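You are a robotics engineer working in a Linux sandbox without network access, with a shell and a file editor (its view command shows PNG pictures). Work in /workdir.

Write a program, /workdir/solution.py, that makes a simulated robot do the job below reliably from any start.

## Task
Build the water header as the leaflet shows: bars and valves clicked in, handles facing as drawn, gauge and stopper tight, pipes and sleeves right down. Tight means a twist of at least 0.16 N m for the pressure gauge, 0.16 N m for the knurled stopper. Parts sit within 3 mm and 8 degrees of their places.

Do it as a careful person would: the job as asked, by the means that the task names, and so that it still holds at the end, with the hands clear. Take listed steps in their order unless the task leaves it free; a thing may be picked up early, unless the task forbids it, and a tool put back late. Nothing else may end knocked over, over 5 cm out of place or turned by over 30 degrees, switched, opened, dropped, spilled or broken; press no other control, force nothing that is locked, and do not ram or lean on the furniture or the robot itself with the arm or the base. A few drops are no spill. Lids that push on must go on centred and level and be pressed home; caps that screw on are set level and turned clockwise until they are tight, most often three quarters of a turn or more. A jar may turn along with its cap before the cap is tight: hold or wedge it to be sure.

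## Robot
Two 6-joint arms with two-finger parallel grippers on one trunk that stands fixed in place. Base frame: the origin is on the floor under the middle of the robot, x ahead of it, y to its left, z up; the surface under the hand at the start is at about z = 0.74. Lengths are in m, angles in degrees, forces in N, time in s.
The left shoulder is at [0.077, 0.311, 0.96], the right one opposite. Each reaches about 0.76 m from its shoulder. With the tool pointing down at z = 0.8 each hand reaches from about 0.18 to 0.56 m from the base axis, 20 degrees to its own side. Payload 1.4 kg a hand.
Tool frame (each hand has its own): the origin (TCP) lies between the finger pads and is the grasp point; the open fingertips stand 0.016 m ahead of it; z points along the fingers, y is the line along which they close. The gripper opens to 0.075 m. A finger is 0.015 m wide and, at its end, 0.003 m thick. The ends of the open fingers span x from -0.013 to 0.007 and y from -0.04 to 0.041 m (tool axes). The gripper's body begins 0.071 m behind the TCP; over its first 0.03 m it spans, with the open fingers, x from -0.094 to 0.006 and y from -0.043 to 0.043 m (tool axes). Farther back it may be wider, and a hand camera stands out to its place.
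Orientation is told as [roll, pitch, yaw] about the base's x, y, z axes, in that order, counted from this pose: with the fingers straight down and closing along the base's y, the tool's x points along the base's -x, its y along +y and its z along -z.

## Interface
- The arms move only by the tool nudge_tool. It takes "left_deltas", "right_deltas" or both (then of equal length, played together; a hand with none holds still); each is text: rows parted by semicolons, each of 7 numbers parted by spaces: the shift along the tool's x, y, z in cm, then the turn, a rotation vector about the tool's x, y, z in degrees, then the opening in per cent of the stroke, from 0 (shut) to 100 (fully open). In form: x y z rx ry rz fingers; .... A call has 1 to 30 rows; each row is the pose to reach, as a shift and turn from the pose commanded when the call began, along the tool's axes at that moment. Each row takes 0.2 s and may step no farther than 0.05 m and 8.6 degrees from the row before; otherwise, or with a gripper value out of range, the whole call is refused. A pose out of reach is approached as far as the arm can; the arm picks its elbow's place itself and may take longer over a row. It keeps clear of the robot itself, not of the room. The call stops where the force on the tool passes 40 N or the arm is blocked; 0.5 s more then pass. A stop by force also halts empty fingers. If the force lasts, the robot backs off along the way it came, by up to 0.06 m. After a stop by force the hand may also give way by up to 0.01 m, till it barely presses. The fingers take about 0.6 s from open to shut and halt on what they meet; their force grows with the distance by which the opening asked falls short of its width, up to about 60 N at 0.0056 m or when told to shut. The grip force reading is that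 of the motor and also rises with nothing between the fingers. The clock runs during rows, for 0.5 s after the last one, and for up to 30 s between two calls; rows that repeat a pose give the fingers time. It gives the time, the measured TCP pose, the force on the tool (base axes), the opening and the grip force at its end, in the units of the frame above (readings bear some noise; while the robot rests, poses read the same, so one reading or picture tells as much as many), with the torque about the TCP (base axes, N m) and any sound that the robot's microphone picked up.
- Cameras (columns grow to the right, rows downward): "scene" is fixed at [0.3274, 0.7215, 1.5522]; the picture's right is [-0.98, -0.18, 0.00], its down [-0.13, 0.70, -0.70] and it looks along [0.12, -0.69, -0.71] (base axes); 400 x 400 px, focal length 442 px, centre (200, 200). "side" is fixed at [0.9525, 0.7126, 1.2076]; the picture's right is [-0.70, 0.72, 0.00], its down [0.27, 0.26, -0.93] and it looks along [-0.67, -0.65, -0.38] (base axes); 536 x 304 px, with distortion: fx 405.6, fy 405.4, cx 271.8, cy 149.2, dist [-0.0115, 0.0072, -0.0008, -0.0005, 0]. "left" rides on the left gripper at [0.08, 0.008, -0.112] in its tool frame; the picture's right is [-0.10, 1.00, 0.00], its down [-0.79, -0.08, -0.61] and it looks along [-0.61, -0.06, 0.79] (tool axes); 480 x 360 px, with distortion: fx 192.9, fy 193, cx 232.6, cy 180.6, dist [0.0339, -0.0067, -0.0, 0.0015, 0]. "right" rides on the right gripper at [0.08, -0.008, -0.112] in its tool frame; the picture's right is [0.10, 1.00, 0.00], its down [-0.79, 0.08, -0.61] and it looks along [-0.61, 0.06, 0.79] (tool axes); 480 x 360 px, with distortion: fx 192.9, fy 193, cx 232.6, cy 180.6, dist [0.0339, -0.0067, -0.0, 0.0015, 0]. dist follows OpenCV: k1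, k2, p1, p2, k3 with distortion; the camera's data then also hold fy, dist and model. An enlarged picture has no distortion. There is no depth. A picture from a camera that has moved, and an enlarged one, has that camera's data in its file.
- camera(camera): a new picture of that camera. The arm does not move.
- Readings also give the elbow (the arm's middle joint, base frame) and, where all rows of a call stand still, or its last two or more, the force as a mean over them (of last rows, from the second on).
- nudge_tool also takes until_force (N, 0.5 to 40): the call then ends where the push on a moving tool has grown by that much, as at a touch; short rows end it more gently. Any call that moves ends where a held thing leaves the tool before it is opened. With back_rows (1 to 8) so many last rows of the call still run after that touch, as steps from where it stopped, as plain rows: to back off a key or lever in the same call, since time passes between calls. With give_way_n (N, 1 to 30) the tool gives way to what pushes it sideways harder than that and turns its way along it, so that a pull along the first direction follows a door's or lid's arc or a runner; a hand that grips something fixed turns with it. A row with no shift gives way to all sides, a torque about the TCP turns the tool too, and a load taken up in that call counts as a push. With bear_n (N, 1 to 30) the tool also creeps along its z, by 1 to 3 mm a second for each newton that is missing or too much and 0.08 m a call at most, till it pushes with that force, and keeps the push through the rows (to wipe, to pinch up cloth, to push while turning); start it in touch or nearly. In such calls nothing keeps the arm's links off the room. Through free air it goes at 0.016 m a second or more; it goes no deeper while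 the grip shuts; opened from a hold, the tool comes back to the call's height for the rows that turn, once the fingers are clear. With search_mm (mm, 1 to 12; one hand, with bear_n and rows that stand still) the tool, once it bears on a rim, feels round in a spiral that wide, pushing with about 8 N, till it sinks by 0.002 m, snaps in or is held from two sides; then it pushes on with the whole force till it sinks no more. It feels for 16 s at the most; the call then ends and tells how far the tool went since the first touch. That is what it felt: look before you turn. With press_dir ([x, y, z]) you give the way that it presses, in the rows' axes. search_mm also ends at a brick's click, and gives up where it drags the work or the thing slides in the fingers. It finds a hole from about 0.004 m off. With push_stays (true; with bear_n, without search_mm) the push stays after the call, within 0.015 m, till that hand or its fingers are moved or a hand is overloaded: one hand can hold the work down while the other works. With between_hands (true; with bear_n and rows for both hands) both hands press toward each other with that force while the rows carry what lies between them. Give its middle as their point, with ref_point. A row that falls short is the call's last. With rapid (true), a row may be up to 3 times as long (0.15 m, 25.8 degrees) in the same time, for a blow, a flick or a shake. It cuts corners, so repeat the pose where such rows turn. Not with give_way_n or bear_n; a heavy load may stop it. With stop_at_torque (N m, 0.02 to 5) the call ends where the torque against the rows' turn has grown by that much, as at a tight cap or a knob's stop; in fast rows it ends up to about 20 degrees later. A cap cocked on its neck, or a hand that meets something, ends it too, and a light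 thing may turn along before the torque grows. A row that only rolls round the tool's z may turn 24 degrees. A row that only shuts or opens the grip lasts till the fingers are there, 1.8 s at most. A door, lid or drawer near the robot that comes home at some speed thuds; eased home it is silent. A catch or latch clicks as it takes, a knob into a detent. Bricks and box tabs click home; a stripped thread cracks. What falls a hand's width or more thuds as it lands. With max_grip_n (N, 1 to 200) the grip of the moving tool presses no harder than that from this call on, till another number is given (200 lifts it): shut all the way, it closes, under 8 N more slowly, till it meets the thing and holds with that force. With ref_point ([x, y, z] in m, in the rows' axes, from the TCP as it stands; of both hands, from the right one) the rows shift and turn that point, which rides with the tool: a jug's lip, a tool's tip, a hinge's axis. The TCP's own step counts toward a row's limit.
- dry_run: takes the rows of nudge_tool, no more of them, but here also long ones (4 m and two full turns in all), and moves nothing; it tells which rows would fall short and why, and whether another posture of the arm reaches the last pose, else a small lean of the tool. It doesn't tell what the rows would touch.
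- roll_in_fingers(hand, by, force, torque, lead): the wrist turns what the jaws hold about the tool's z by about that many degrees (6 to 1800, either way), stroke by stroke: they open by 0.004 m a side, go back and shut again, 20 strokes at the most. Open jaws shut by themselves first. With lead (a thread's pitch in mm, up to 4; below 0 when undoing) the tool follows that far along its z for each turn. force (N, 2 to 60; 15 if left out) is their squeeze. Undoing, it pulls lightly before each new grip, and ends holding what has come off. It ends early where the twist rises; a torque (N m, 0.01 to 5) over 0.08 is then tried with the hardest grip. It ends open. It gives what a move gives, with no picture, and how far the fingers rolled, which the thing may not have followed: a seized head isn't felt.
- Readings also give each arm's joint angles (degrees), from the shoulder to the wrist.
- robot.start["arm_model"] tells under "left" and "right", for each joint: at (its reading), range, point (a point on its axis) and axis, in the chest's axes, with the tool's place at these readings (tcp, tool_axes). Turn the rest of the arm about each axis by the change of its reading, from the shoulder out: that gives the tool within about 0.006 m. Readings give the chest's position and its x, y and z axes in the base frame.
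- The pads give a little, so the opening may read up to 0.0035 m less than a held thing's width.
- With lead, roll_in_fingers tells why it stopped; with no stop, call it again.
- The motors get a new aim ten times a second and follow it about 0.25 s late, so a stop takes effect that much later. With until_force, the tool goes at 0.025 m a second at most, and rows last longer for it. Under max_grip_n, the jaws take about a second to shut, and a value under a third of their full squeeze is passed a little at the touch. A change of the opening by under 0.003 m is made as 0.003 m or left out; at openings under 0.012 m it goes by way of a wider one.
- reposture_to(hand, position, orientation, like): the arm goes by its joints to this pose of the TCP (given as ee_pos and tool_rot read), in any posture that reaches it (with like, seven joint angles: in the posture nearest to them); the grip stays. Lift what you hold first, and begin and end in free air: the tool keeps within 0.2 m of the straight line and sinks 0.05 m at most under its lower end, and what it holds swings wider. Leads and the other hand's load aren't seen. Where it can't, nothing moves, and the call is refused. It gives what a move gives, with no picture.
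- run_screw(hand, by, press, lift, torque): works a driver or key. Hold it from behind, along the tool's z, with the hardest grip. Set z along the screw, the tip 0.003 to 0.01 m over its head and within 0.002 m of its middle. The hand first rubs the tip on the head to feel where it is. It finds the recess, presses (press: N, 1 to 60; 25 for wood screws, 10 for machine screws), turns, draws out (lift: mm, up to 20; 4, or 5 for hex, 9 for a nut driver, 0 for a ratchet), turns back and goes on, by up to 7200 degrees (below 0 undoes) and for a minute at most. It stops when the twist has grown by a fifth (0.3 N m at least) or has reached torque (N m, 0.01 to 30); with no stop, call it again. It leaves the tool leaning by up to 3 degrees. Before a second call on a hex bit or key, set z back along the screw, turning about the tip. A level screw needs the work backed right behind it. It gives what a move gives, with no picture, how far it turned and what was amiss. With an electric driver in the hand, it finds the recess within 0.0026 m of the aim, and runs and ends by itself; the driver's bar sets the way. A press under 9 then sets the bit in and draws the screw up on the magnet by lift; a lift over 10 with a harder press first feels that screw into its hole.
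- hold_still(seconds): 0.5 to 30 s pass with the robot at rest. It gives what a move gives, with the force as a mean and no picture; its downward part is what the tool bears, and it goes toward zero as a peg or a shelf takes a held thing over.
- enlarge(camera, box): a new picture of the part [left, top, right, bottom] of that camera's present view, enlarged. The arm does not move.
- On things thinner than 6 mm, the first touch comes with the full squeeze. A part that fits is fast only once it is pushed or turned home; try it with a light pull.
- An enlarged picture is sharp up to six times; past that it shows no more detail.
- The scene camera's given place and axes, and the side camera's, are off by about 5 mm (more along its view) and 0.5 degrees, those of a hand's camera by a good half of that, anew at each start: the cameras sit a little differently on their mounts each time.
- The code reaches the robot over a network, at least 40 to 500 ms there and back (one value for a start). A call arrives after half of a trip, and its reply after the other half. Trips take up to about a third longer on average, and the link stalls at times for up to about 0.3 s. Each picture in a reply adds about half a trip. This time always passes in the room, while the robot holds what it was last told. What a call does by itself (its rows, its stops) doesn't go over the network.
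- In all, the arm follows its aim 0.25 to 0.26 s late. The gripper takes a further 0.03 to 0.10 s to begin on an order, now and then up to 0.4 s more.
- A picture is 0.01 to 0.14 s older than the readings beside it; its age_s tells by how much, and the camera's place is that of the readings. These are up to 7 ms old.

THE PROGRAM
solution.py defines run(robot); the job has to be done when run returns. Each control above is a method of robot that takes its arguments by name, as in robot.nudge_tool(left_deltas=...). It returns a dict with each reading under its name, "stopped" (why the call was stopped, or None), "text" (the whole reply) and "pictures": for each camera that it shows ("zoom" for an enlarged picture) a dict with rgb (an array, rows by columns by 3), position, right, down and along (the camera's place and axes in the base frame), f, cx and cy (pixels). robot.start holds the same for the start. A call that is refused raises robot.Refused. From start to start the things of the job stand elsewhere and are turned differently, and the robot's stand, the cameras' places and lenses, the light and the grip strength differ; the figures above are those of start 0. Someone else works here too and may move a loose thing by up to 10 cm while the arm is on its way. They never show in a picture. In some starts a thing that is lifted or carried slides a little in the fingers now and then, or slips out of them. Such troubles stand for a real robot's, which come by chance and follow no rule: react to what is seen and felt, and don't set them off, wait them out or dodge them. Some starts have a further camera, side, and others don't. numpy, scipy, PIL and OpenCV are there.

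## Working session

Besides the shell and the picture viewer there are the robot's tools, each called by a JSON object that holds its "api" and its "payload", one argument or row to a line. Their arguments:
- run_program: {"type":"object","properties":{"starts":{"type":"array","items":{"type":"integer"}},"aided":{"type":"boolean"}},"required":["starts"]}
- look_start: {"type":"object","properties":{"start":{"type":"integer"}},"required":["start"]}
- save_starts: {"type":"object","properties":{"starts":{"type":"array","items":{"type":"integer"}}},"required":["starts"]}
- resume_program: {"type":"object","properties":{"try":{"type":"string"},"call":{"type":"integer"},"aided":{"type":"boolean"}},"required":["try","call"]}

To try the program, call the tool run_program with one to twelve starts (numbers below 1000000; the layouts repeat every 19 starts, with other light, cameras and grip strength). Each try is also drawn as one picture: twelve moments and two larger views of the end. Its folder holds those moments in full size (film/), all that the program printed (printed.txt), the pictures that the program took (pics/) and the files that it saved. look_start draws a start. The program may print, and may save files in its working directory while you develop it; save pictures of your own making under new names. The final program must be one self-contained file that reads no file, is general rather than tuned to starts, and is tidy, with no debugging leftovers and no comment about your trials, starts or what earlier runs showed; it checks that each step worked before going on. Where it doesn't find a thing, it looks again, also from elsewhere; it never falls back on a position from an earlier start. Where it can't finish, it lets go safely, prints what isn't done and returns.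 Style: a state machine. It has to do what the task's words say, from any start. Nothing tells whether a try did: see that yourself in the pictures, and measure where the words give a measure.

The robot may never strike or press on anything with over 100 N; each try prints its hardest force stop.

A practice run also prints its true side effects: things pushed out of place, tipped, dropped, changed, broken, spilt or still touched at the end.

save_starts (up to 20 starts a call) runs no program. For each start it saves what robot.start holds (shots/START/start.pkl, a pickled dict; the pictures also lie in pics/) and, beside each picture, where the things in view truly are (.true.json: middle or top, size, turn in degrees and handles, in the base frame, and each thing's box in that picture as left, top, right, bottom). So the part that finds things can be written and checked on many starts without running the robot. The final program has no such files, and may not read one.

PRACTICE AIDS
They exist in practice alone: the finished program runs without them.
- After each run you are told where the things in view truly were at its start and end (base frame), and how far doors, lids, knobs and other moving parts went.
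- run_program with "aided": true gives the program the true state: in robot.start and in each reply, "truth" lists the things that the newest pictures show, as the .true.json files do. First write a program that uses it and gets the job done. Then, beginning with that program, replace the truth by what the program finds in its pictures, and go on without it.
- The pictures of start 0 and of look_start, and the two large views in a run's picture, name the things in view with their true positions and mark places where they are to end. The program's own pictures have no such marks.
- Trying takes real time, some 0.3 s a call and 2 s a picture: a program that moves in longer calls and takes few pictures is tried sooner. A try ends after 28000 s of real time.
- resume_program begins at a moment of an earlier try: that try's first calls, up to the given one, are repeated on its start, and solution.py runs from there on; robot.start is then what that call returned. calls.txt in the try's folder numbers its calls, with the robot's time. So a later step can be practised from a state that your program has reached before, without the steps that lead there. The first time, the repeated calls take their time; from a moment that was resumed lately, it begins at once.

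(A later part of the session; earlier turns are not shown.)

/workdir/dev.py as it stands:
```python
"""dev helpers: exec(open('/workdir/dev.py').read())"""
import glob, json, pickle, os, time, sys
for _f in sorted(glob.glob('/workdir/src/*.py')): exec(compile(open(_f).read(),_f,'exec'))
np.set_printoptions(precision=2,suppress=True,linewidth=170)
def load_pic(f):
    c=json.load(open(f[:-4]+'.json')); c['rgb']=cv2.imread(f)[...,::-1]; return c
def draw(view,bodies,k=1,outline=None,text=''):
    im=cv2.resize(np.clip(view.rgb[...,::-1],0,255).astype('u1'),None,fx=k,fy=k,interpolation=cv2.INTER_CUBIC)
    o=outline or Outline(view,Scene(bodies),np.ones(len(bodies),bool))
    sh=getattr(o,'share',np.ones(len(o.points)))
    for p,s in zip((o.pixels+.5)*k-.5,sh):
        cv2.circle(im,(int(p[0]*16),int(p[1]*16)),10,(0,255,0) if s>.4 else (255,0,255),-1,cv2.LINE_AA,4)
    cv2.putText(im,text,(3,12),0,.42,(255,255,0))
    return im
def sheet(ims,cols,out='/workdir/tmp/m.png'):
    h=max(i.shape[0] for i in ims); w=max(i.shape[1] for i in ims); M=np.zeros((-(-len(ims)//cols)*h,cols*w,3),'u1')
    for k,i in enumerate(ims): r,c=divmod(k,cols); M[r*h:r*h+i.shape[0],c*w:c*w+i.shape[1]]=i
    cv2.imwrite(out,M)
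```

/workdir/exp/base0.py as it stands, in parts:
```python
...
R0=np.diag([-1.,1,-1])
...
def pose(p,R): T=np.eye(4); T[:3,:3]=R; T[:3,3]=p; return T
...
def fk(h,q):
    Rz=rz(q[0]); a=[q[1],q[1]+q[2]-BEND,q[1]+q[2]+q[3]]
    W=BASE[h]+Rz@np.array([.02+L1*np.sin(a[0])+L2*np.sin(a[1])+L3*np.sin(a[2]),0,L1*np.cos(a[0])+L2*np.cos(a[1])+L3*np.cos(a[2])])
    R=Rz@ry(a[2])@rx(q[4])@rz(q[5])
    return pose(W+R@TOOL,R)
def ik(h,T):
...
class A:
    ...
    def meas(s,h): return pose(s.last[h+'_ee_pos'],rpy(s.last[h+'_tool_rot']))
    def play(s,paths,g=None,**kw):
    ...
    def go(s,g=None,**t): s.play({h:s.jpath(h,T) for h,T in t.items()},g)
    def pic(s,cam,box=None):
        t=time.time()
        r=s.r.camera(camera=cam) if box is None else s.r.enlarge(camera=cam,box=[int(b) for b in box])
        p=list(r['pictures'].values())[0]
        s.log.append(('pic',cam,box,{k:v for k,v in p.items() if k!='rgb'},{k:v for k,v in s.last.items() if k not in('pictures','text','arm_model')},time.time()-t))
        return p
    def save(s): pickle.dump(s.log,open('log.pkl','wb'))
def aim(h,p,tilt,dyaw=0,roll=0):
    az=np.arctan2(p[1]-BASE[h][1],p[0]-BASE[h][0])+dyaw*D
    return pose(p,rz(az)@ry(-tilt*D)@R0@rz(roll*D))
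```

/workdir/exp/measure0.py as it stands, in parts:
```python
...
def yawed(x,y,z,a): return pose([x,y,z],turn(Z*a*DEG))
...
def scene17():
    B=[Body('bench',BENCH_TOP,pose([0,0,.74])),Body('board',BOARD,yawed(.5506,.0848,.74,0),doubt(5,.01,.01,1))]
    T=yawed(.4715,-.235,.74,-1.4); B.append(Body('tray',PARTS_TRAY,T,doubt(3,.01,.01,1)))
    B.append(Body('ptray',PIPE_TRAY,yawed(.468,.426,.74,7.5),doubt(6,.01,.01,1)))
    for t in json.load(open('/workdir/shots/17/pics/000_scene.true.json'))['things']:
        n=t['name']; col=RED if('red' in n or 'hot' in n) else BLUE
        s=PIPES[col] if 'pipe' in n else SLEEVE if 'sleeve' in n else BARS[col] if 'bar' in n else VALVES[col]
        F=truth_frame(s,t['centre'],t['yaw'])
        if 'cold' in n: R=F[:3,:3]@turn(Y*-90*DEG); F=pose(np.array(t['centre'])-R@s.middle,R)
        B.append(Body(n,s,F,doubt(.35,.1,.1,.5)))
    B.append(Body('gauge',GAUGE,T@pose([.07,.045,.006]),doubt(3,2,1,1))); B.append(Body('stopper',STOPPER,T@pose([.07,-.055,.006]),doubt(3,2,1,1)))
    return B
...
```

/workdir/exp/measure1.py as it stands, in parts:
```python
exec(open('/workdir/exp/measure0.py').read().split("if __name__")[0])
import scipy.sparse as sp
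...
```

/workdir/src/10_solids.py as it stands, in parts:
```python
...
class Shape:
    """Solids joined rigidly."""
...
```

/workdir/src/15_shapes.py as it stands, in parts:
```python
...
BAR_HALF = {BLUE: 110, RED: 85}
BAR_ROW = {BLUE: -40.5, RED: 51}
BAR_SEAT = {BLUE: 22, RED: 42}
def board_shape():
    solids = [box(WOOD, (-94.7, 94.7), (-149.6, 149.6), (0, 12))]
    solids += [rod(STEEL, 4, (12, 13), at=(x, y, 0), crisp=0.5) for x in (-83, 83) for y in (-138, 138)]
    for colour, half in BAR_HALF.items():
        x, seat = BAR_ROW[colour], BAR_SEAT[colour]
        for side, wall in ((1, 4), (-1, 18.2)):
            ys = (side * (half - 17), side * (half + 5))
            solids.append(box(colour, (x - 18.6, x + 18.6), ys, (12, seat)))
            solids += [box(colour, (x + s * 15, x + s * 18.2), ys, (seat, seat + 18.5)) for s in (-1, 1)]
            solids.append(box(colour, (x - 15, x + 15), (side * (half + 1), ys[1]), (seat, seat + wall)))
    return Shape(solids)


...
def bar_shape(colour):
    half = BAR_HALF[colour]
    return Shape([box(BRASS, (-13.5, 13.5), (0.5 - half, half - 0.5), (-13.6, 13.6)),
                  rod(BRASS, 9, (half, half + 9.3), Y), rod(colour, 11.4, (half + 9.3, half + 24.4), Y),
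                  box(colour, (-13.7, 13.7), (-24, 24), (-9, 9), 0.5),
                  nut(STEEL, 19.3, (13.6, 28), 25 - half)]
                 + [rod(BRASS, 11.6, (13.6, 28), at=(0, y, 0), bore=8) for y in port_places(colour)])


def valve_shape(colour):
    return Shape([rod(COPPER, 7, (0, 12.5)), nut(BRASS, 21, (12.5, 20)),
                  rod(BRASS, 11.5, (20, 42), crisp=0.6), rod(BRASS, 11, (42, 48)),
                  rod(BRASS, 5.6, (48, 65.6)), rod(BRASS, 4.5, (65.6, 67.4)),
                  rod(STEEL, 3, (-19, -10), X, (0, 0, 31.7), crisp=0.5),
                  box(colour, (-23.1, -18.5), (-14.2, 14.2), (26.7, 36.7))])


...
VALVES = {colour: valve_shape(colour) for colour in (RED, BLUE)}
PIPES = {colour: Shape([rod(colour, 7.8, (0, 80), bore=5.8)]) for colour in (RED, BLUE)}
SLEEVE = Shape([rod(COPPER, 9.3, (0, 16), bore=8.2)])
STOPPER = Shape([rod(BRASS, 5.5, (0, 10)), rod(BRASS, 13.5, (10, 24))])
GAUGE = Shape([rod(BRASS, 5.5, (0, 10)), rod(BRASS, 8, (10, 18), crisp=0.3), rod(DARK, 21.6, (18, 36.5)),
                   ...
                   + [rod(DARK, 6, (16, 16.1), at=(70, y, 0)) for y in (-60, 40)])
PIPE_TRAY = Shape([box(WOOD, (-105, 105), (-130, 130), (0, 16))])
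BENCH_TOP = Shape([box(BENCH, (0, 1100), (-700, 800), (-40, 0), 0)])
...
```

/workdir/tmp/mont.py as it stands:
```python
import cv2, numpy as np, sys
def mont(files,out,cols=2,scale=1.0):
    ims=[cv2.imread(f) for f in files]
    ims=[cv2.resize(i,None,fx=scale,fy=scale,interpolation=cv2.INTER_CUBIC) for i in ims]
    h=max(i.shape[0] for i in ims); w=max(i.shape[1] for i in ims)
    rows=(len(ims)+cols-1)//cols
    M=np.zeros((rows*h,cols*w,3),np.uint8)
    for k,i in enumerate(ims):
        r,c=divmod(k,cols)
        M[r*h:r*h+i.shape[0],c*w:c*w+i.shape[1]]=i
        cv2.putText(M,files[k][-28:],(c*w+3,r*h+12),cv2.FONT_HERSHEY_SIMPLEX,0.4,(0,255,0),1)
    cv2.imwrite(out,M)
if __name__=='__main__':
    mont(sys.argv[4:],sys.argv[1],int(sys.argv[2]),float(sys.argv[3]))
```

View /workdir/tmp/m0.png

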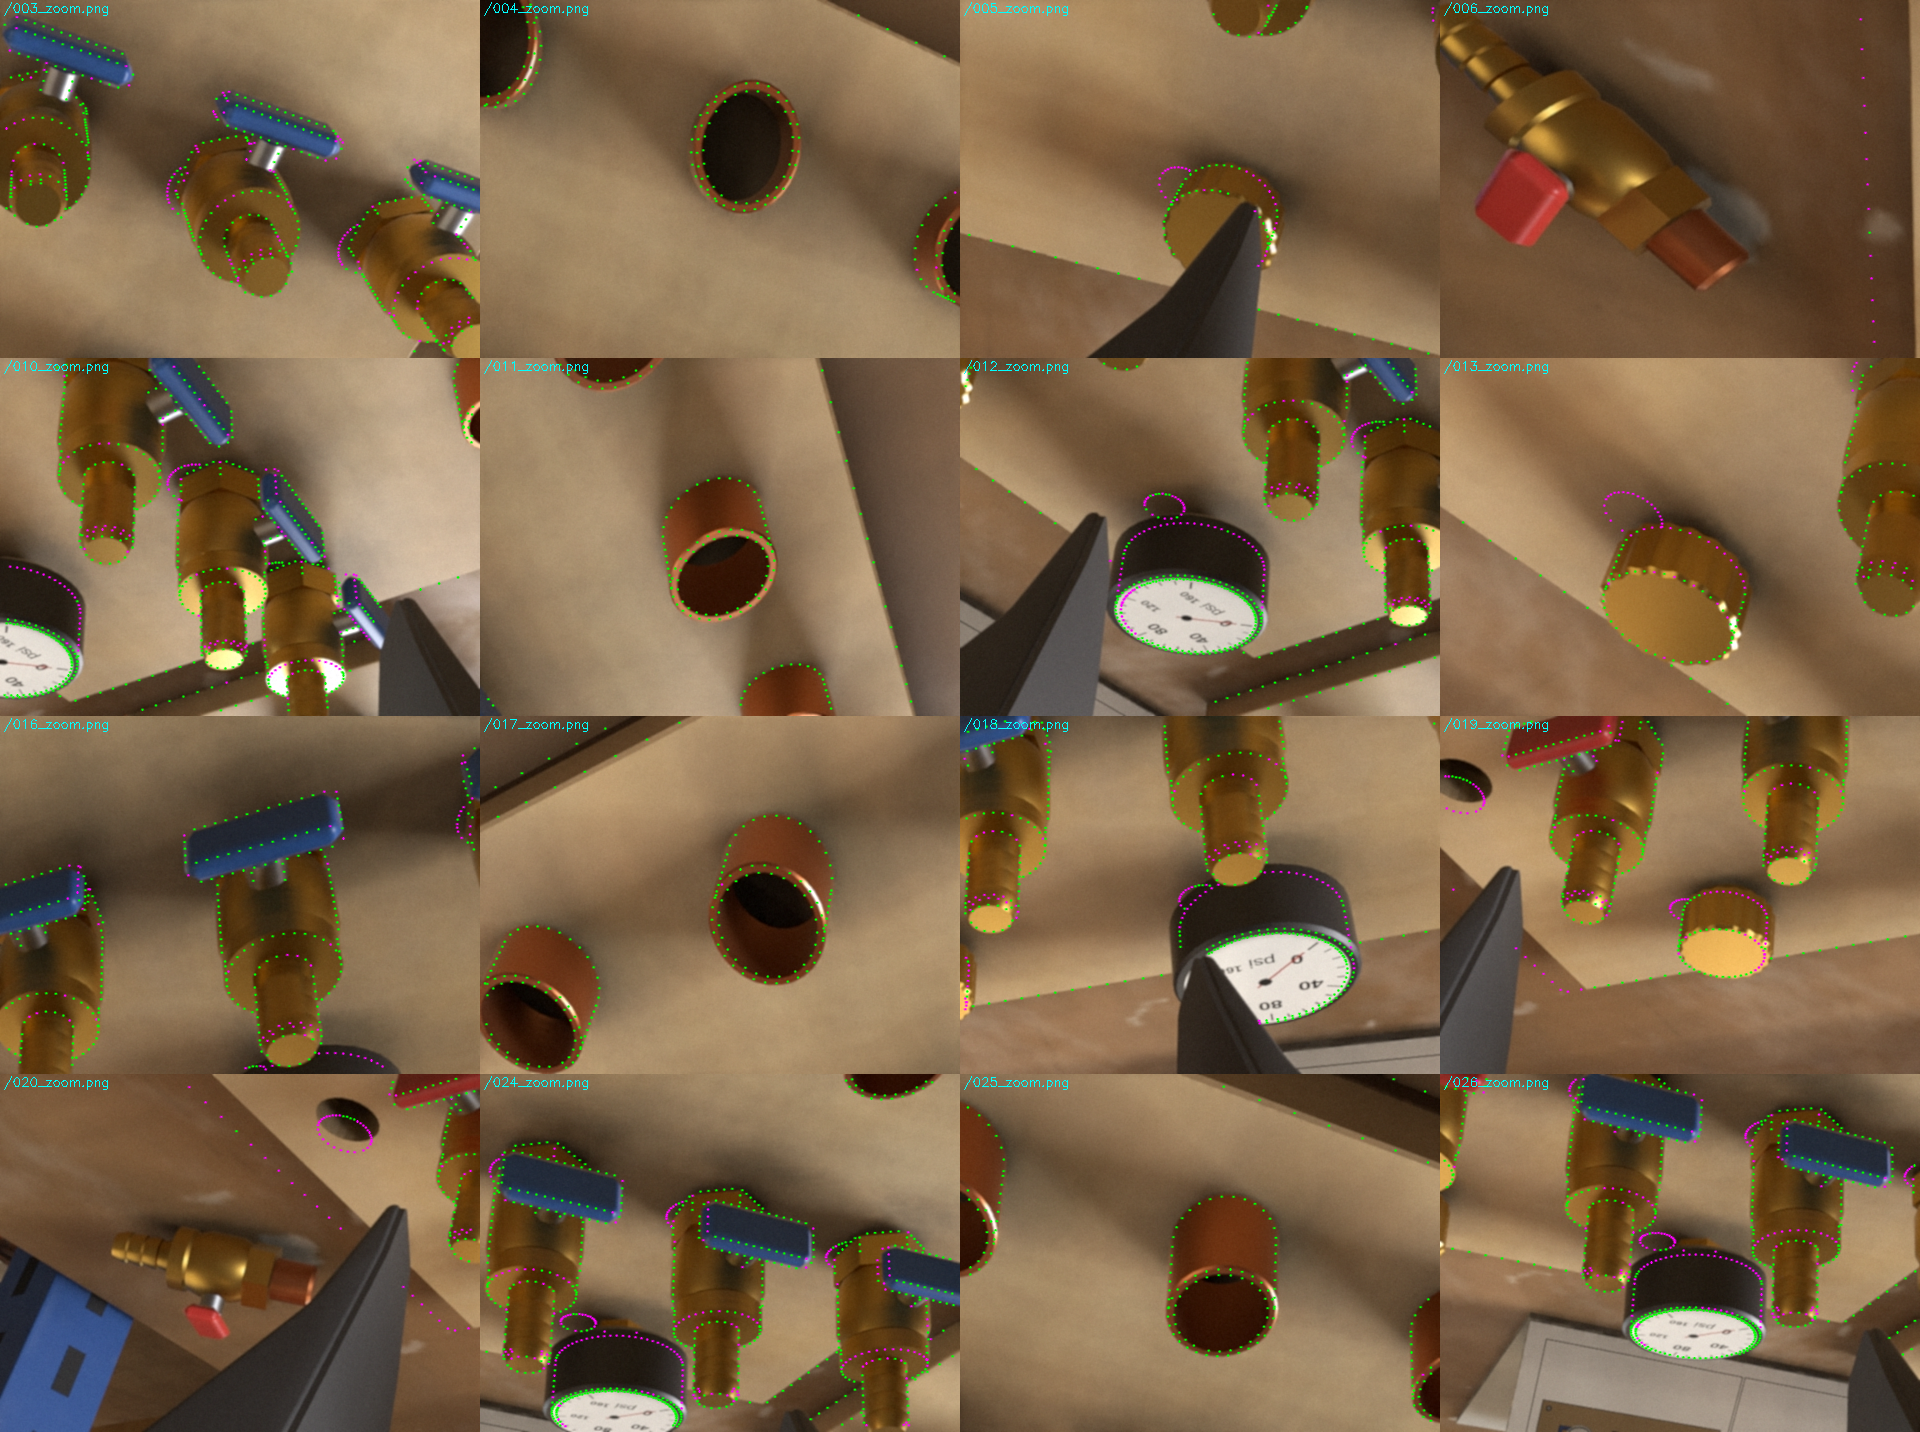

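```bash
cd /workdir; python3 - <<'E'
s=open('src/15_shapes.py').read()
s=s.replace("BAR_ROW = {BLUE: -40.5, RED: 51}","BAR_ROW = {BLUE: -40.5, RED: 51.3}")
s=s.replace("box(WOOD, (-94.7, 94.7), (-149.6, 149.6), (0, 12))","box(WOOD, (-95, 95), (-149.8, 149.8), (0, 11.7))").replace("ys, (12, seat))","ys, (11.7, seat))").replace("rod(STEEL, 4, (12, 13)","rod(STEEL, 4, (11.7, 13)")
a=s.index("STOPPER = "); b=s.index("PIPE_TRAY =")
s=s[:a]+'''STOPPER = Shape([rod(BRASS, 6, (0, 15)), rod(BRASS, 13.7, (15, 30))])
GAUGE = Shape([rod(BRASS, 6, (0, 12)), rod(BRASS, 8, (12, 20), crisp=0.3), rod(DARK, 22, (20, 41.7)),
               rod(PALE, 20.8, (41.7, 41.9))])
PARTS_TRAY = Shape([box(WOOD, (-100, 110), (-125, 125), (0, 15.7))]
                   + [rod(DARK, 7.5, (15.7, 15.8), at=(0, y, 0)) for y in range(-100, 101, 50)]
                   + [rod(DARK, 6.5, (15.7, 15.8), at=(75, y, 0)) for y in (-50, 50)])
'''+s[b:]
s=s.replace("rod(BRASS, 11.5, (20, 42), crisp=0.6), rod(BRASS, 11, (42, 48))","rod(BRASS, 11.8, (20, 42), crisp=0.6), rod(BRASS, 11.4, (42, 47.8))").replace("(48, 65.6)","(47.8, 66)").replace("rod(BRASS, 4.5, (65.6, 67.4))","rod(BRASS, 4.5, (66, 67.4), crisp=0.5)").replace("nut(BRASS, 21, (12.5, 20))","nut(BRASS, 21.3, (13, 20))").replace("(0, 12.5)","(0, 13)")
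s=s.replace("rod(COPPER, 9.3, (0, 16), bore=8.2)","rod(COPPER, 9.3, (0, 15.8), bore=8.2)").replace("rod(colour, 7.8, (0, 80), bore=5.8)","rod(colour, 7.8, (0, 80), bore=5.7)")
s=s.replace("(0.5 - half, half - 0.5), (-13.6, 13.6)","(0.7 - half, half - 0.7), (-13.3, 13.6)").replace("box(BRASS, (-13.5, 13.5)","box(BRASS, (-13.3, 13.3)").replace("(-13.7, 13.7), (-24, 24), (-9, 9)","(-13.6, 13.6), (-24.5, 24.5), (-8.5, 8.5)").replace("nut(STEEL, 19.3","nut(STEEL, 18.6").replace("rod(BRASS, 9, (half, half + 9.3), Y)","rod(BRASS, 9, (half - 0.7, half + 9.3), Y)")
open('src/15_shapes.py','w').write(s)
s=open('exp/measure0.py').read()
s=s.replace("yawed(.4715,-.235,.74,-1.4)","yawed(.4665,-.231,.74,-1.4)").replace("pose([.07,.045,.006])","pose([.075,.05,.006])").replace("pose([.07,-.055,.006])","pose([.075,-.05,.006])")
open('exp/measure0.py','w').write(s)
E
python3 tmp/mont.py tmp/m.png 5 0.95 $(for i in $(seq 0 19); do echo shots/$i/pics/000_scene.png; done)
```

```text
(no output)
```

View /workdir/tmp/m.png

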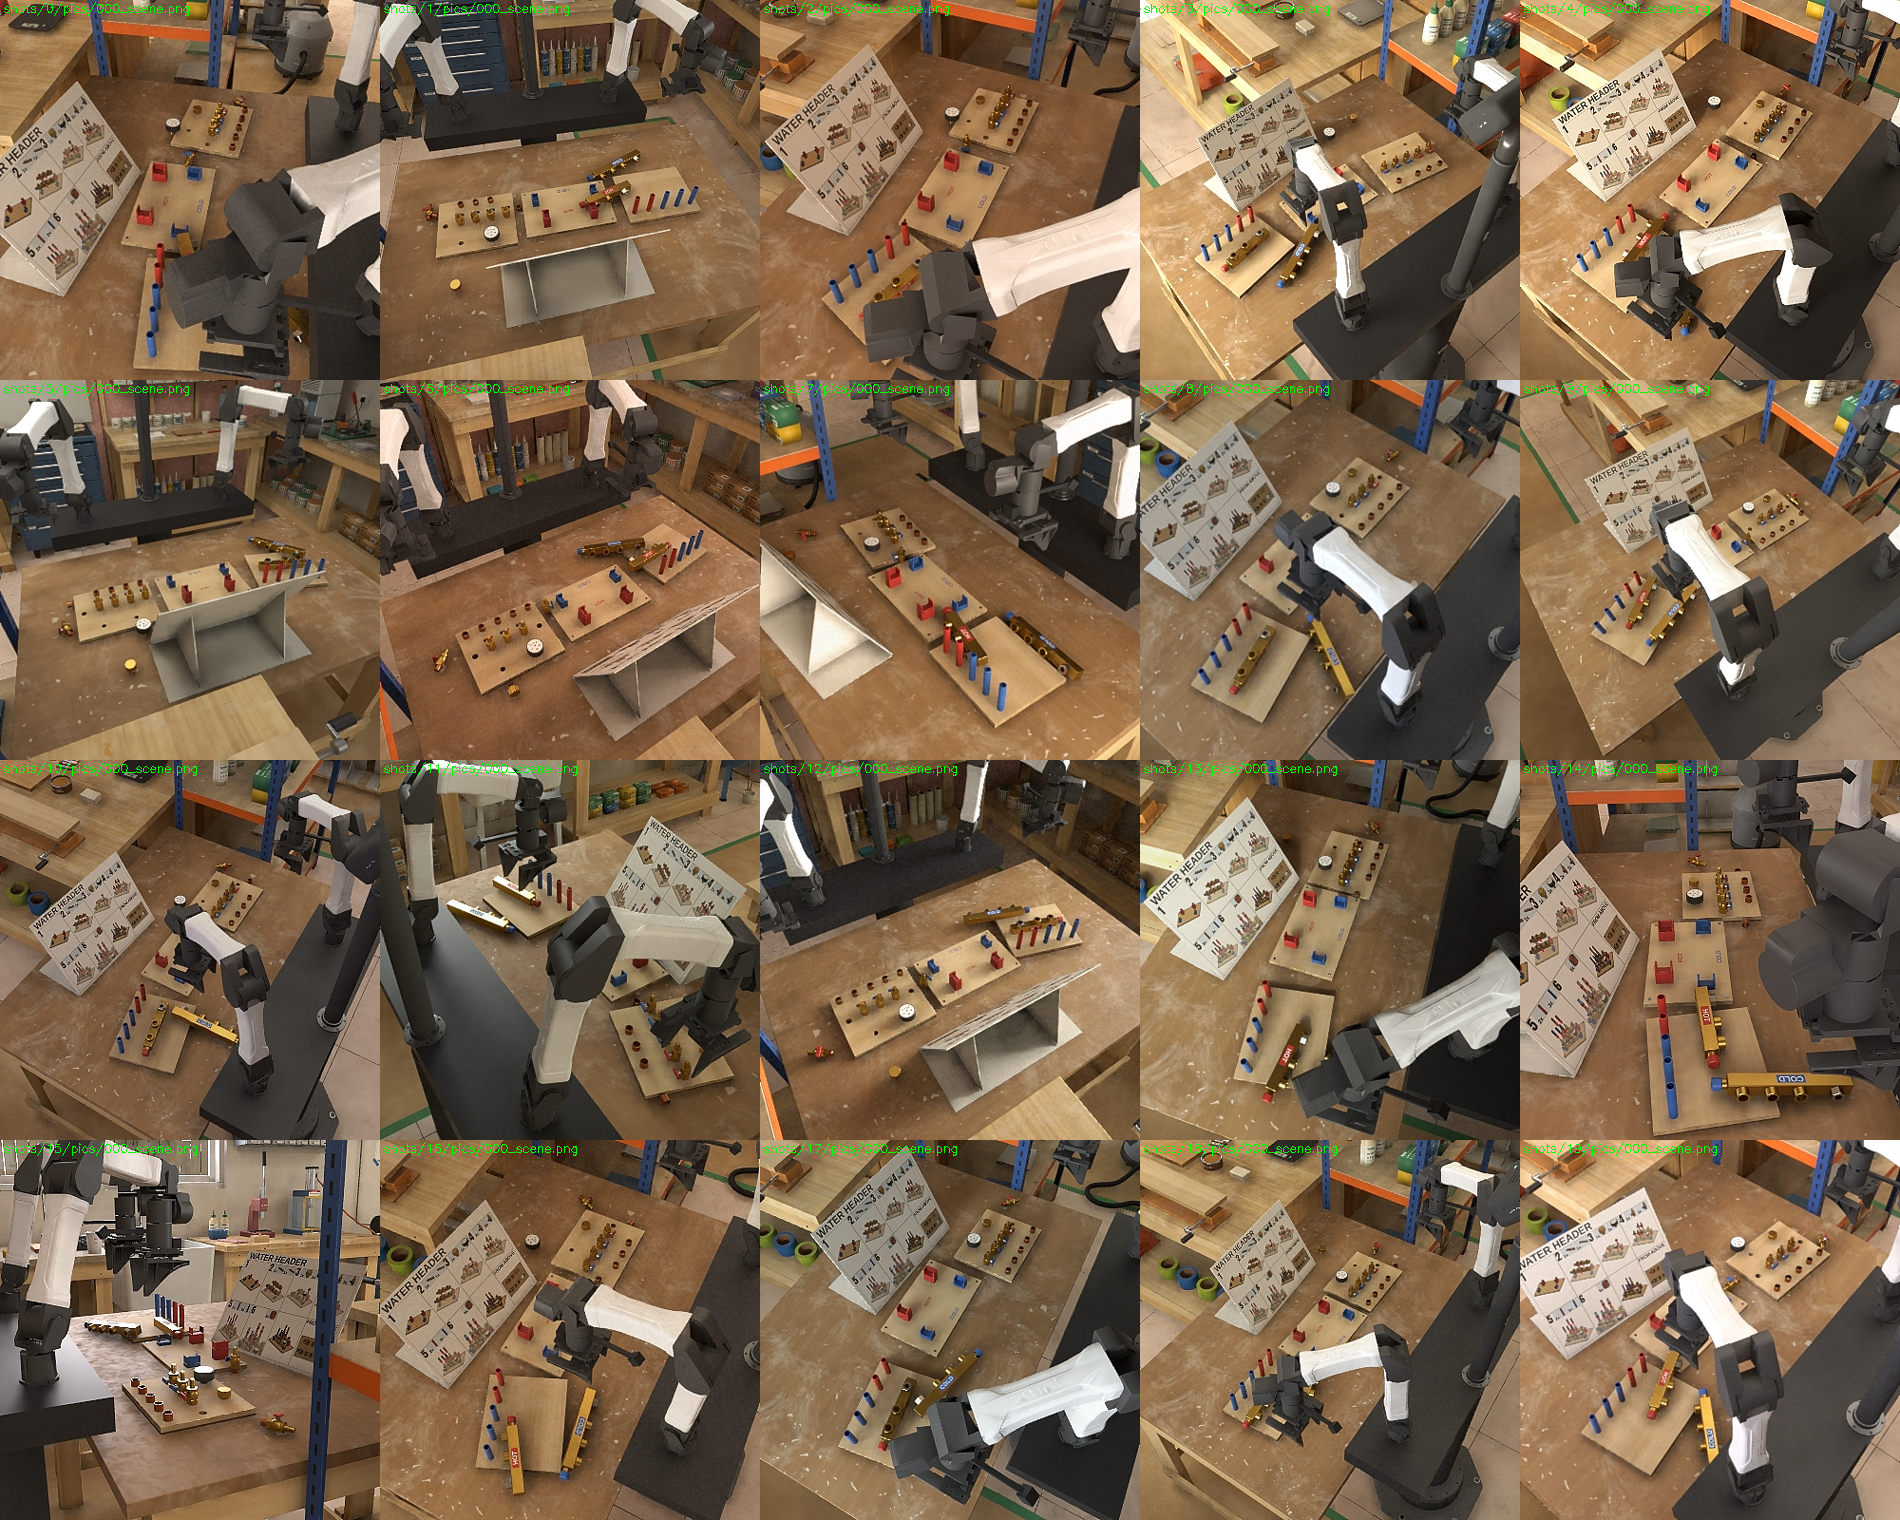

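```bash
cd /workdir; cat > exp/ident.py <<'E'
HANDPTS=np.array([[0,0,.016],[.0,.045,.0],[0,-.045,0],[.095,0,-.123],[-.094,.045,-.055],[-.094,-.045,-.055],[-.044,0,-.19]])
def safe(T):
    P=HANDPTS@T[:3,:3].T+T[:3,3]
    return P[:,2].min()>.865 and P[:,0].max()<.63 and P[:,0].min()>.2 and P[:,1].min()>-.5
def run(robot):
    a=A(robot); rng=np.random.default_rng(int(abs(robot.start['left_ee_pos'][2])*1e4))
    np.set_printoptions(precision=2,suppress=True,linewidth=170)
    out=open('notes.txt','w')
    park={'left':aim('left',[.25,.55,1.05],10),'right':aim('right',[.27,-.42,1.05],10)}
    a.go(**park)
    for h,sg in(('left',1),('right',-1)):
        n=0
        while n<40:
            P=np.array([rng.uniform(.3,.6),rng.uniform(-.1,.5) if h=='left' else rng.uniform(-.4,.2),rng.uniform(.88,1.0)])
            T=aim(h,P,rng.uniform(-15,65),rng.uniform(-80,80),rng.uniform(-90,90)*rng.integers(2)); q=ik(h,T)
            if q is None or not safe(T): continue
            cam=(T@[.08,0,-.112,1])[:3]; ray=T[:3,:3]@[-np.sin(15*D),0,np.cos(15*D)]
            if ray[2]>-.45: continue
            hit=cam+ray*(.76-cam[2])/ray[2]
            if not(.4<hit[0]<.6 and -.3<hit[1]<.45): continue
            q0=ik(h,a.cmd[h])
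            if abs(q-q0).max()>95*D or not all(safe(fk(h,q0+(q-q0)*s)) for s in np.linspace(.1,1,12)): continue
            a.go(**{h:T}); a.pic(h); n+=1
            if n%4==0:
                T2=fk(h,q+rng.choice([-1,1],6)*np.array([1.5,3,3,3,2.5,3])*D)
                if safe(T2) and ik(h,T2) is not None: a.go(**{h:T2}); a.go(**{h:T}); a.pic(h)
        T=a.cmd[h].copy(); T[2,3]+=.05
        a.go(**{h:T}); a.go(**{h:aim(h,[.4,sg*.25,1.02],20)})
        for g in(100,50,20):
            a.play({h:[a.cmd[h]]},g); a.pic(h,[130,100,340,258])
        a.go(100,**{h:park[h]})
    a.save()
    h='right'
    for P,tilt in(([.51,.05,.89],38),([.42,-.2,.89],5),([.58,.1,.9],52)):
        T=aim(h,P,tilt,-10); qt=ik(h,T); U=T.copy(); U[2,3]+=.02; dq=ik(h,U)-qt
        need=np.array([1.5,4.5,3.5,3.5,2,2.2])*D; run_up=np.where(dq>=0,1,-1)*np.maximum(abs(dq),need)
        print('dq',dq/D,'runup mm',(fk(h,qt+run_up)[:3,3]-T[:3,3])*1e3,file=out)
        a.go(**{h:U}); bias=np.zeros(6)
        for it in range(5):
            a.play({h:[fk(h,qt+bias+run_up*s) for s in(.5,1,1,.7,.4,.2,.05,0,0)]})
            qm=ik(h,a.meas(h)); print(it,'mm',(a.meas(h)[:3,3]-T[:3,3])*1e3,'deg',(qm-qt)/D,'bias',bias/D,file=out)
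            bias+=qt-qm
    T=aim(h,[.45,-.1,.95],20); t0=a.last['time_s']
    e=Rot.from_matrix(T[:3,:3]@R0).as_euler('xyz',degrees=True)
    for k in range(2):
        a.last=robot.reposture_to(hand=h,position=list(T[:3,3]),orientation=list(e)); a.cmd[h]=T
        print('reposture',a.last['time_s']-t0,(a.meas(h)[:3,3]-T[:3,3])*1e3,(ik(h,a.meas(h))-ik(h,T))/D,a.last['text'][:200],file=out); t0=a.last['time_s']
    for s in(1,-1,1,-1):
        a.go(**{h:fk(h,ik(h,T)+s*5*D)}); a.go(**{h:T}); print(s,(ik(h,a.meas(h))-ik(h,T))/D,file=out)
    out.close()
E
cat exp/base0.py exp/ident.py > solution.py
```

```text
(no output)
```

{"api": "run_program", "payload": {
  "starts": [17,36,55,74]
}}

```text
start 17: the program ran to its end; ended at 317 s after 252 calls; force stops 0; side effects: none; picture: runs/011_start17/film.png
truly, at the start (base frame, m): blue pipe stub middle [0.524, 0.539, 0.796], turned -82.0 degrees; copper sleeve middle [0.389, -0.329, 0.764], turned -91.0 degrees; blue pipe stub middle [0.53, 0.49, 0.796], turned -82.0 degrees; copper sleeve middle [0.391, -0.279, 0.764], turned -91.0 degrees; blue pipe stub middle [0.537, 0.44, 0.796], turned -82.0 degrees; copper sleeve middle [0.392, -0.229, 0.764], turned -91.0 degrees; red pipe stub middle [0.543, 0.391, 0.796], turned -82.0 degrees; copper sleeve middle [0.393, -0.179, 0.764], turned -91.0 degrees; red pipe stub middle [0.55, 0.341, 0.796], turned -82.0 degrees; copper sleeve middle [0.394, -0.129, 0.764], turned -91.0 degrees; cold water bar middle [0.389, 0.289, 0.77], turned 75.0 degrees; blue handled valve middle [0.463, -0.131, 0.778], turned -91.0 degrees; blue handled valve middle [0.462, -0.181, 0.778], turned -91.0 degrees; blue handled valve middle [0.461, -0.231, 0.778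], turned -91.0 degrees; hot water bar middle [0.462, 0.431, 0.777], turned -82.0 degrees; red handled valve middle [0.459, -0.281, 0.778], turned -91.0 degrees
truly, at the end (base frame, m): blue pipe stub middle [0.524, 0.539, 0.796], turned -82.0 degrees; copper sleeve middle [0.389, -0.329, 0.764], turned -91.0 degrees; blue pipe stub middle [0.53, 0.49, 0.796], turned -82.0 degrees; copper sleeve middle [0.391, -0.279, 0.764], turned -91.0 degrees; blue pipe stub middle [0.537, 0.44, 0.796], turned -82.0 degrees; copper sleeve middle [0.392, -0.229, 0.764], turned -91.0 degrees; red pipe stub middle [0.543, 0.391, 0.796], turned -82.0 degrees; copper sleeve middle [0.393, -0.179, 0.764], turned -91.0 degrees; red pipe stub middle [0.55, 0.341, 0.796], turned -82.0 degrees; copper sleeve middle [0.394, -0.129, 0.764], turned -91.0 degrees; cold water bar middle [0.389, 0.289, 0.77], turned 75.0 degrees; blue handled valve middle [0.463, -0.131, 0.778], turned -91.0 degrees; blue handled valve middle [0.462, -0.181, 0.778], turned -91.0 degrees; blue handled valve middle [0.461, -0.231, 0.778], turned -91.0 degrees; hot water bar middle [0.462, 0.431, 0.777], turned -82.0 degrees; red handled valve middle [0.459, -0.281, 0.778], turned -91.0 degrees

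start 36: the program ran to its end; ended at 333 s after 261 calls; force stops 0; side effects: none; picture: runs/011_start36/film.png
truly, at the start (base frame, m): blue pipe stub middle [0.523, 0.539, 0.796], turned -82.0 degrees; copper sleeve middle [0.389, -0.329, 0.764], turned -91.0 degrees; blue pipe stub middle [0.53, 0.49, 0.796], turned -82.0 degrees; copper sleeve middle [0.391, -0.279, 0.764], turned -91.0 degrees; blue pipe stub middle [0.537, 0.44, 0.796], turned -82.0 degrees; copper sleeve middle [0.392, -0.229, 0.764], turned -91.0 degrees; red pipe stub middle [0.543, 0.391, 0.796], turned -82.0 degrees; copper sleeve middle [0.393, -0.179, 0.764], turned -91.0 degrees; red pipe stub middle [0.55, 0.341, 0.796], turned -82.0 degrees; copper sleeve middle [0.394, -0.129, 0.764], turned -91.0 degrees; cold water bar middle [0.389, 0.289, 0.77], turned 75.0 degrees; blue handled valve middle [0.463, -0.13, 0.778], turned -91.0 degrees; blue handled valve middle [0.462, -0.18, 0.778], turned -91.0 degrees; blue handled valve middle [0.461, -0.23, 0.778], turned -91.0 degrees; hot water bar middle [0.462, 0.431, 0.777], turned -82.0 degrees; red handled valve middle [0.46, -0.28, 0.778], turned -91.0 degrees
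truly, at the end (base frame, m): blue pipe stub middle [0.523, 0.539, 0.796], turned -82.0 degrees; copper sleeve middle [0.389, -0.329, 0.764], turned -91.0 degrees; blue pipe stub middle [0.53, 0.49, 0.796], turned -82.0 degrees; copper sleeve middle [0.391, -0.279, 0.764], turned -91.0 degrees; blue pipe stub middle [0.537, 0.44, 0.796], turned -82.0 degrees; copper sleeve middle [0.392, -0.229, 0.764], turned -91.0 degrees; red pipe stub middle [0.543, 0.391, 0.796], turned -82.0 degrees; copper sleeve middle [0.393, -0.179, 0.764], turned -91.0 degrees; red pipe stub middle [0.55, 0.341, 0.796], turned -82.0 degrees; copper sleeve middle [0.394, -0.129, 0.764], turned -91.0 degrees; cold water bar middle [0.389, 0.289, 0.77], turned 75.0 degrees; blue handled valve middle [0.463, -0.13, 0.778], turned -91.0 degrees; blue handled valve middle [0.462, -0.18, 0.778], turned -91.0 degrees; blue handled valve middle [0.461, -0.23, 0.778], turned -91.0 degrees; hot water bar middle [0.462, 0.431, 0.777], turned -82.0 degrees; red handled valve middle [0.46, -0.28, 0.778], turned -91.0 degrees

start 55: the program crashed; ended at 0 s after 0 calls; force stops 0; side effects: none; picture: runs/011_start55/film.png
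truly, at the start (base frame, m): blue pipe stub middle [0.524, 0.539, 0.796], turned -82.0 degrees; copper sleeve middle [0.389, -0.329, 0.764], turned -91.0 degrees; blue pipe stub middle [0.53, 0.49, 0.796], turned -82.0 degrees; copper sleeve middle [0.391, -0.279, 0.764], turned -91.0 degrees; blue pipe stub middle [0.537, 0.44, 0.796], turned -82.0 degrees; copper sleeve middle [0.392, -0.229, 0.764], turned -91.0 degrees; red pipe stub middle [0.543, 0.391, 0.796], turned -82.0 degrees; copper sleeve middle [0.393, -0.179, 0.764], turned -91.0 degrees; red pipe stub middle [0.55, 0.341, 0.796], turned -82.0 degrees; copper sleeve middle [0.394, -0.129, 0.764], turned -91.0 degrees; cold water bar middle [0.389, 0.289, 0.77], turned 75.0 degrees; blue handled valve middle [0.463, -0.131, 0.778], turned -91.0 degrees; blue handled valve middle [0.462, -0.181, 0.778], turned -91.0 degrees; blue handled valve middle [0.461, -0.231, 0.778], turned -91.0 degrees; hot water bar middle [0.462, 0.431, 0.777], turned -82.0 degrees; red handled valve middle [0.459, -0.281, 0.778], turned -91.0 degrees
truly, at the end (base frame, m): blue pipe stub middle [0.524, 0.539, 0.796], turned -82.0 degrees; copper sleeve middle [0.389, -0.329, 0.764], turned -91.0 degrees; blue pipe stub middle [0.53, 0.49, 0.796], turned -82.0 degrees; copper sleeve middle [0.391, -0.279, 0.764], turned -91.0 degrees; blue pipe stub middle [0.537, 0.44, 0.796], turned -82.0 degrees; copper sleeve middle [0.392, -0.229, 0.764], turned -91.0 degrees; red pipe stub middle [0.543, 0.391, 0.796], turned -82.0 degrees; copper sleeve middle [0.393, -0.179, 0.764], turned -91.0 degrees; red pipe stub middle [0.55, 0.341, 0.796], turned -82.0 degrees; copper sleeve middle [0.394, -0.129, 0.764], turned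 -91.0 degrees; cold water bar middle [0.389, 0.289, 0.77], turned 75.0 degrees; blue handled valve middle [0.463, -0.131, 0.778], turned -91.0 degrees; blue handled valve middle [0.462, -0.181, 0.778], turned -91.0 degrees; blue handled valve middle [0.461, -0.231, 0.778], turned -91.0 degrees; hot water bar middle [0.462, 0.431, 0.777], turned -82.0 degrees; red handled valve middle [0.459, -0.281, 0.778], turned -91.0 degrees
Traceback (most recent call last):
  File "solution.py", line 73, in run
    a.go(**park)
    ~~~~^^^^^^^^
  File "solution.py", line 53, in go
    def go(s,g=None,**t): s.play({h:s.jpath(h,T) for h,T in t.items()},g)
                                    ~~~~~~~^^^^^
  File "solution.py", line 50, in jpath
    P=[fk(h,q0+(q1-q0)*k/n) for k in range(n+1)]
                ~~^~~
TypeError: unsupported operand type(s) for -: 'float' and 'NoneType'

start 74: the program crashed; ended at 0 s after 0 calls; force stops 0; side effects: none; picture: runs/011_start74/film.png
truly, at the start (base frame, m): blue pipe stub middle [0.524, 0.539, 0.796], turned -82.0 degrees; copper sleeve middle [0.389, -0.329, 0.764], turned -91.0 degrees; blue pipe stub middle [0.53, 0.49, 0.796], turned -82.0 degrees; copper sleeve middle [0.391, -0.279, 0.764], turned -91.0 degrees; blue pipe stub middle [0.537, 0.44, 0.796], turned -82.0 degrees; copper sleeve middle [0.392, -0.229, 0.764], turned -91.0 degrees; red pipe stub middle [0.543, 0.391, 0.796], turned -82.0 degrees; copper sleeve middle [0.393, -0.179, 0.764], turned -91.0 degrees; red pipe stub middle [0.55, 0.341, 0.796], turned -82.0 degrees; copper sleeve middle [0.394, -0.129, 0.764], turned -91.0 degrees; cold water bar middle [0.389, 0.289, 0.77], turned 75.0 degrees; blue handled valve middle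 [0.463, -0.131, 0.778], turned -91.0 degrees; blue handled valve middle [0.462, -0.181, 0.778], turned -91.0 degrees; blue handled valve middle [0.461, -0.231, 0.778], turned -91.0 degrees; hot water bar middle [0.462, 0.431, 0.777], turned -82.0 degrees; red handled valve middle [0.459, -0.281, 0.778], turned -91.0 degrees
truly, at the end (base frame, m): blue pipe stub middle [0.524, 0.539, 0.796], turned -82.0 degrees; copper sleeve middle [0.389, -0.329, 0.764], turned -91.0 degrees; blue pipe stub middle [0.53, 0.49, 0.796], turned -82.0 degrees; copper sleeve middle [0.391, -0.279, 0.764], turned -91.0 degrees; blue pipe stub middle [0.537, 0.44, 0.796], turned -82.0 degrees; copper sleeve middle [0.392, -0.229, 0.764], turned -91.0 degrees; red pipe stub middle [0.543, 0.391, 0.796], turned -82.0 degrees; copper sleeve middle [0.393, -0.179, 0.764], turned -91.0 degrees; red pipe stub middle [0.55, 0.341, 0.796], turned -82.0 degrees; copper sleeve middle [0.394, -0.129, 0.764], turned -91.0 degrees; cold water bar middle [0.389, 0.289, 0.77], turned 75.0 degrees; blue handled valve middle [0.463, -0.131, 0.778], turned -91.0 degrees; blue handled valve middle [0.462, -0.181, 0.778], turned -91.0 degrees; blue handled valve middle [0.461, -0.231, 0.778], turned -91.0 degrees; hot water bar middle [0.462, 0.431, 0.777], turned -82.0 degrees; red handled valve middle [0.459, -0.281, 0.778], turned -91.0 degrees
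Traceback (most recent call last):
  File "solution.py", line 73, in run
    a.go(**park)
    ~~~~^^^^^^^^
  File "solution.py", line 53, in go
    def go(s,g=None,**t): s.play({h:s.jpath(h,T) for h,T in t.items()},g)
                                    ~~~~~~~^^^^^
  File "solution.py", line 50, in jpath
    P=[fk(h,q0+(q1-q0)*k/n) for k in range(n+1)]
                ~~^~~
TypeError: unsupported operand type(s) for -: 'float' and 'NoneType'
```

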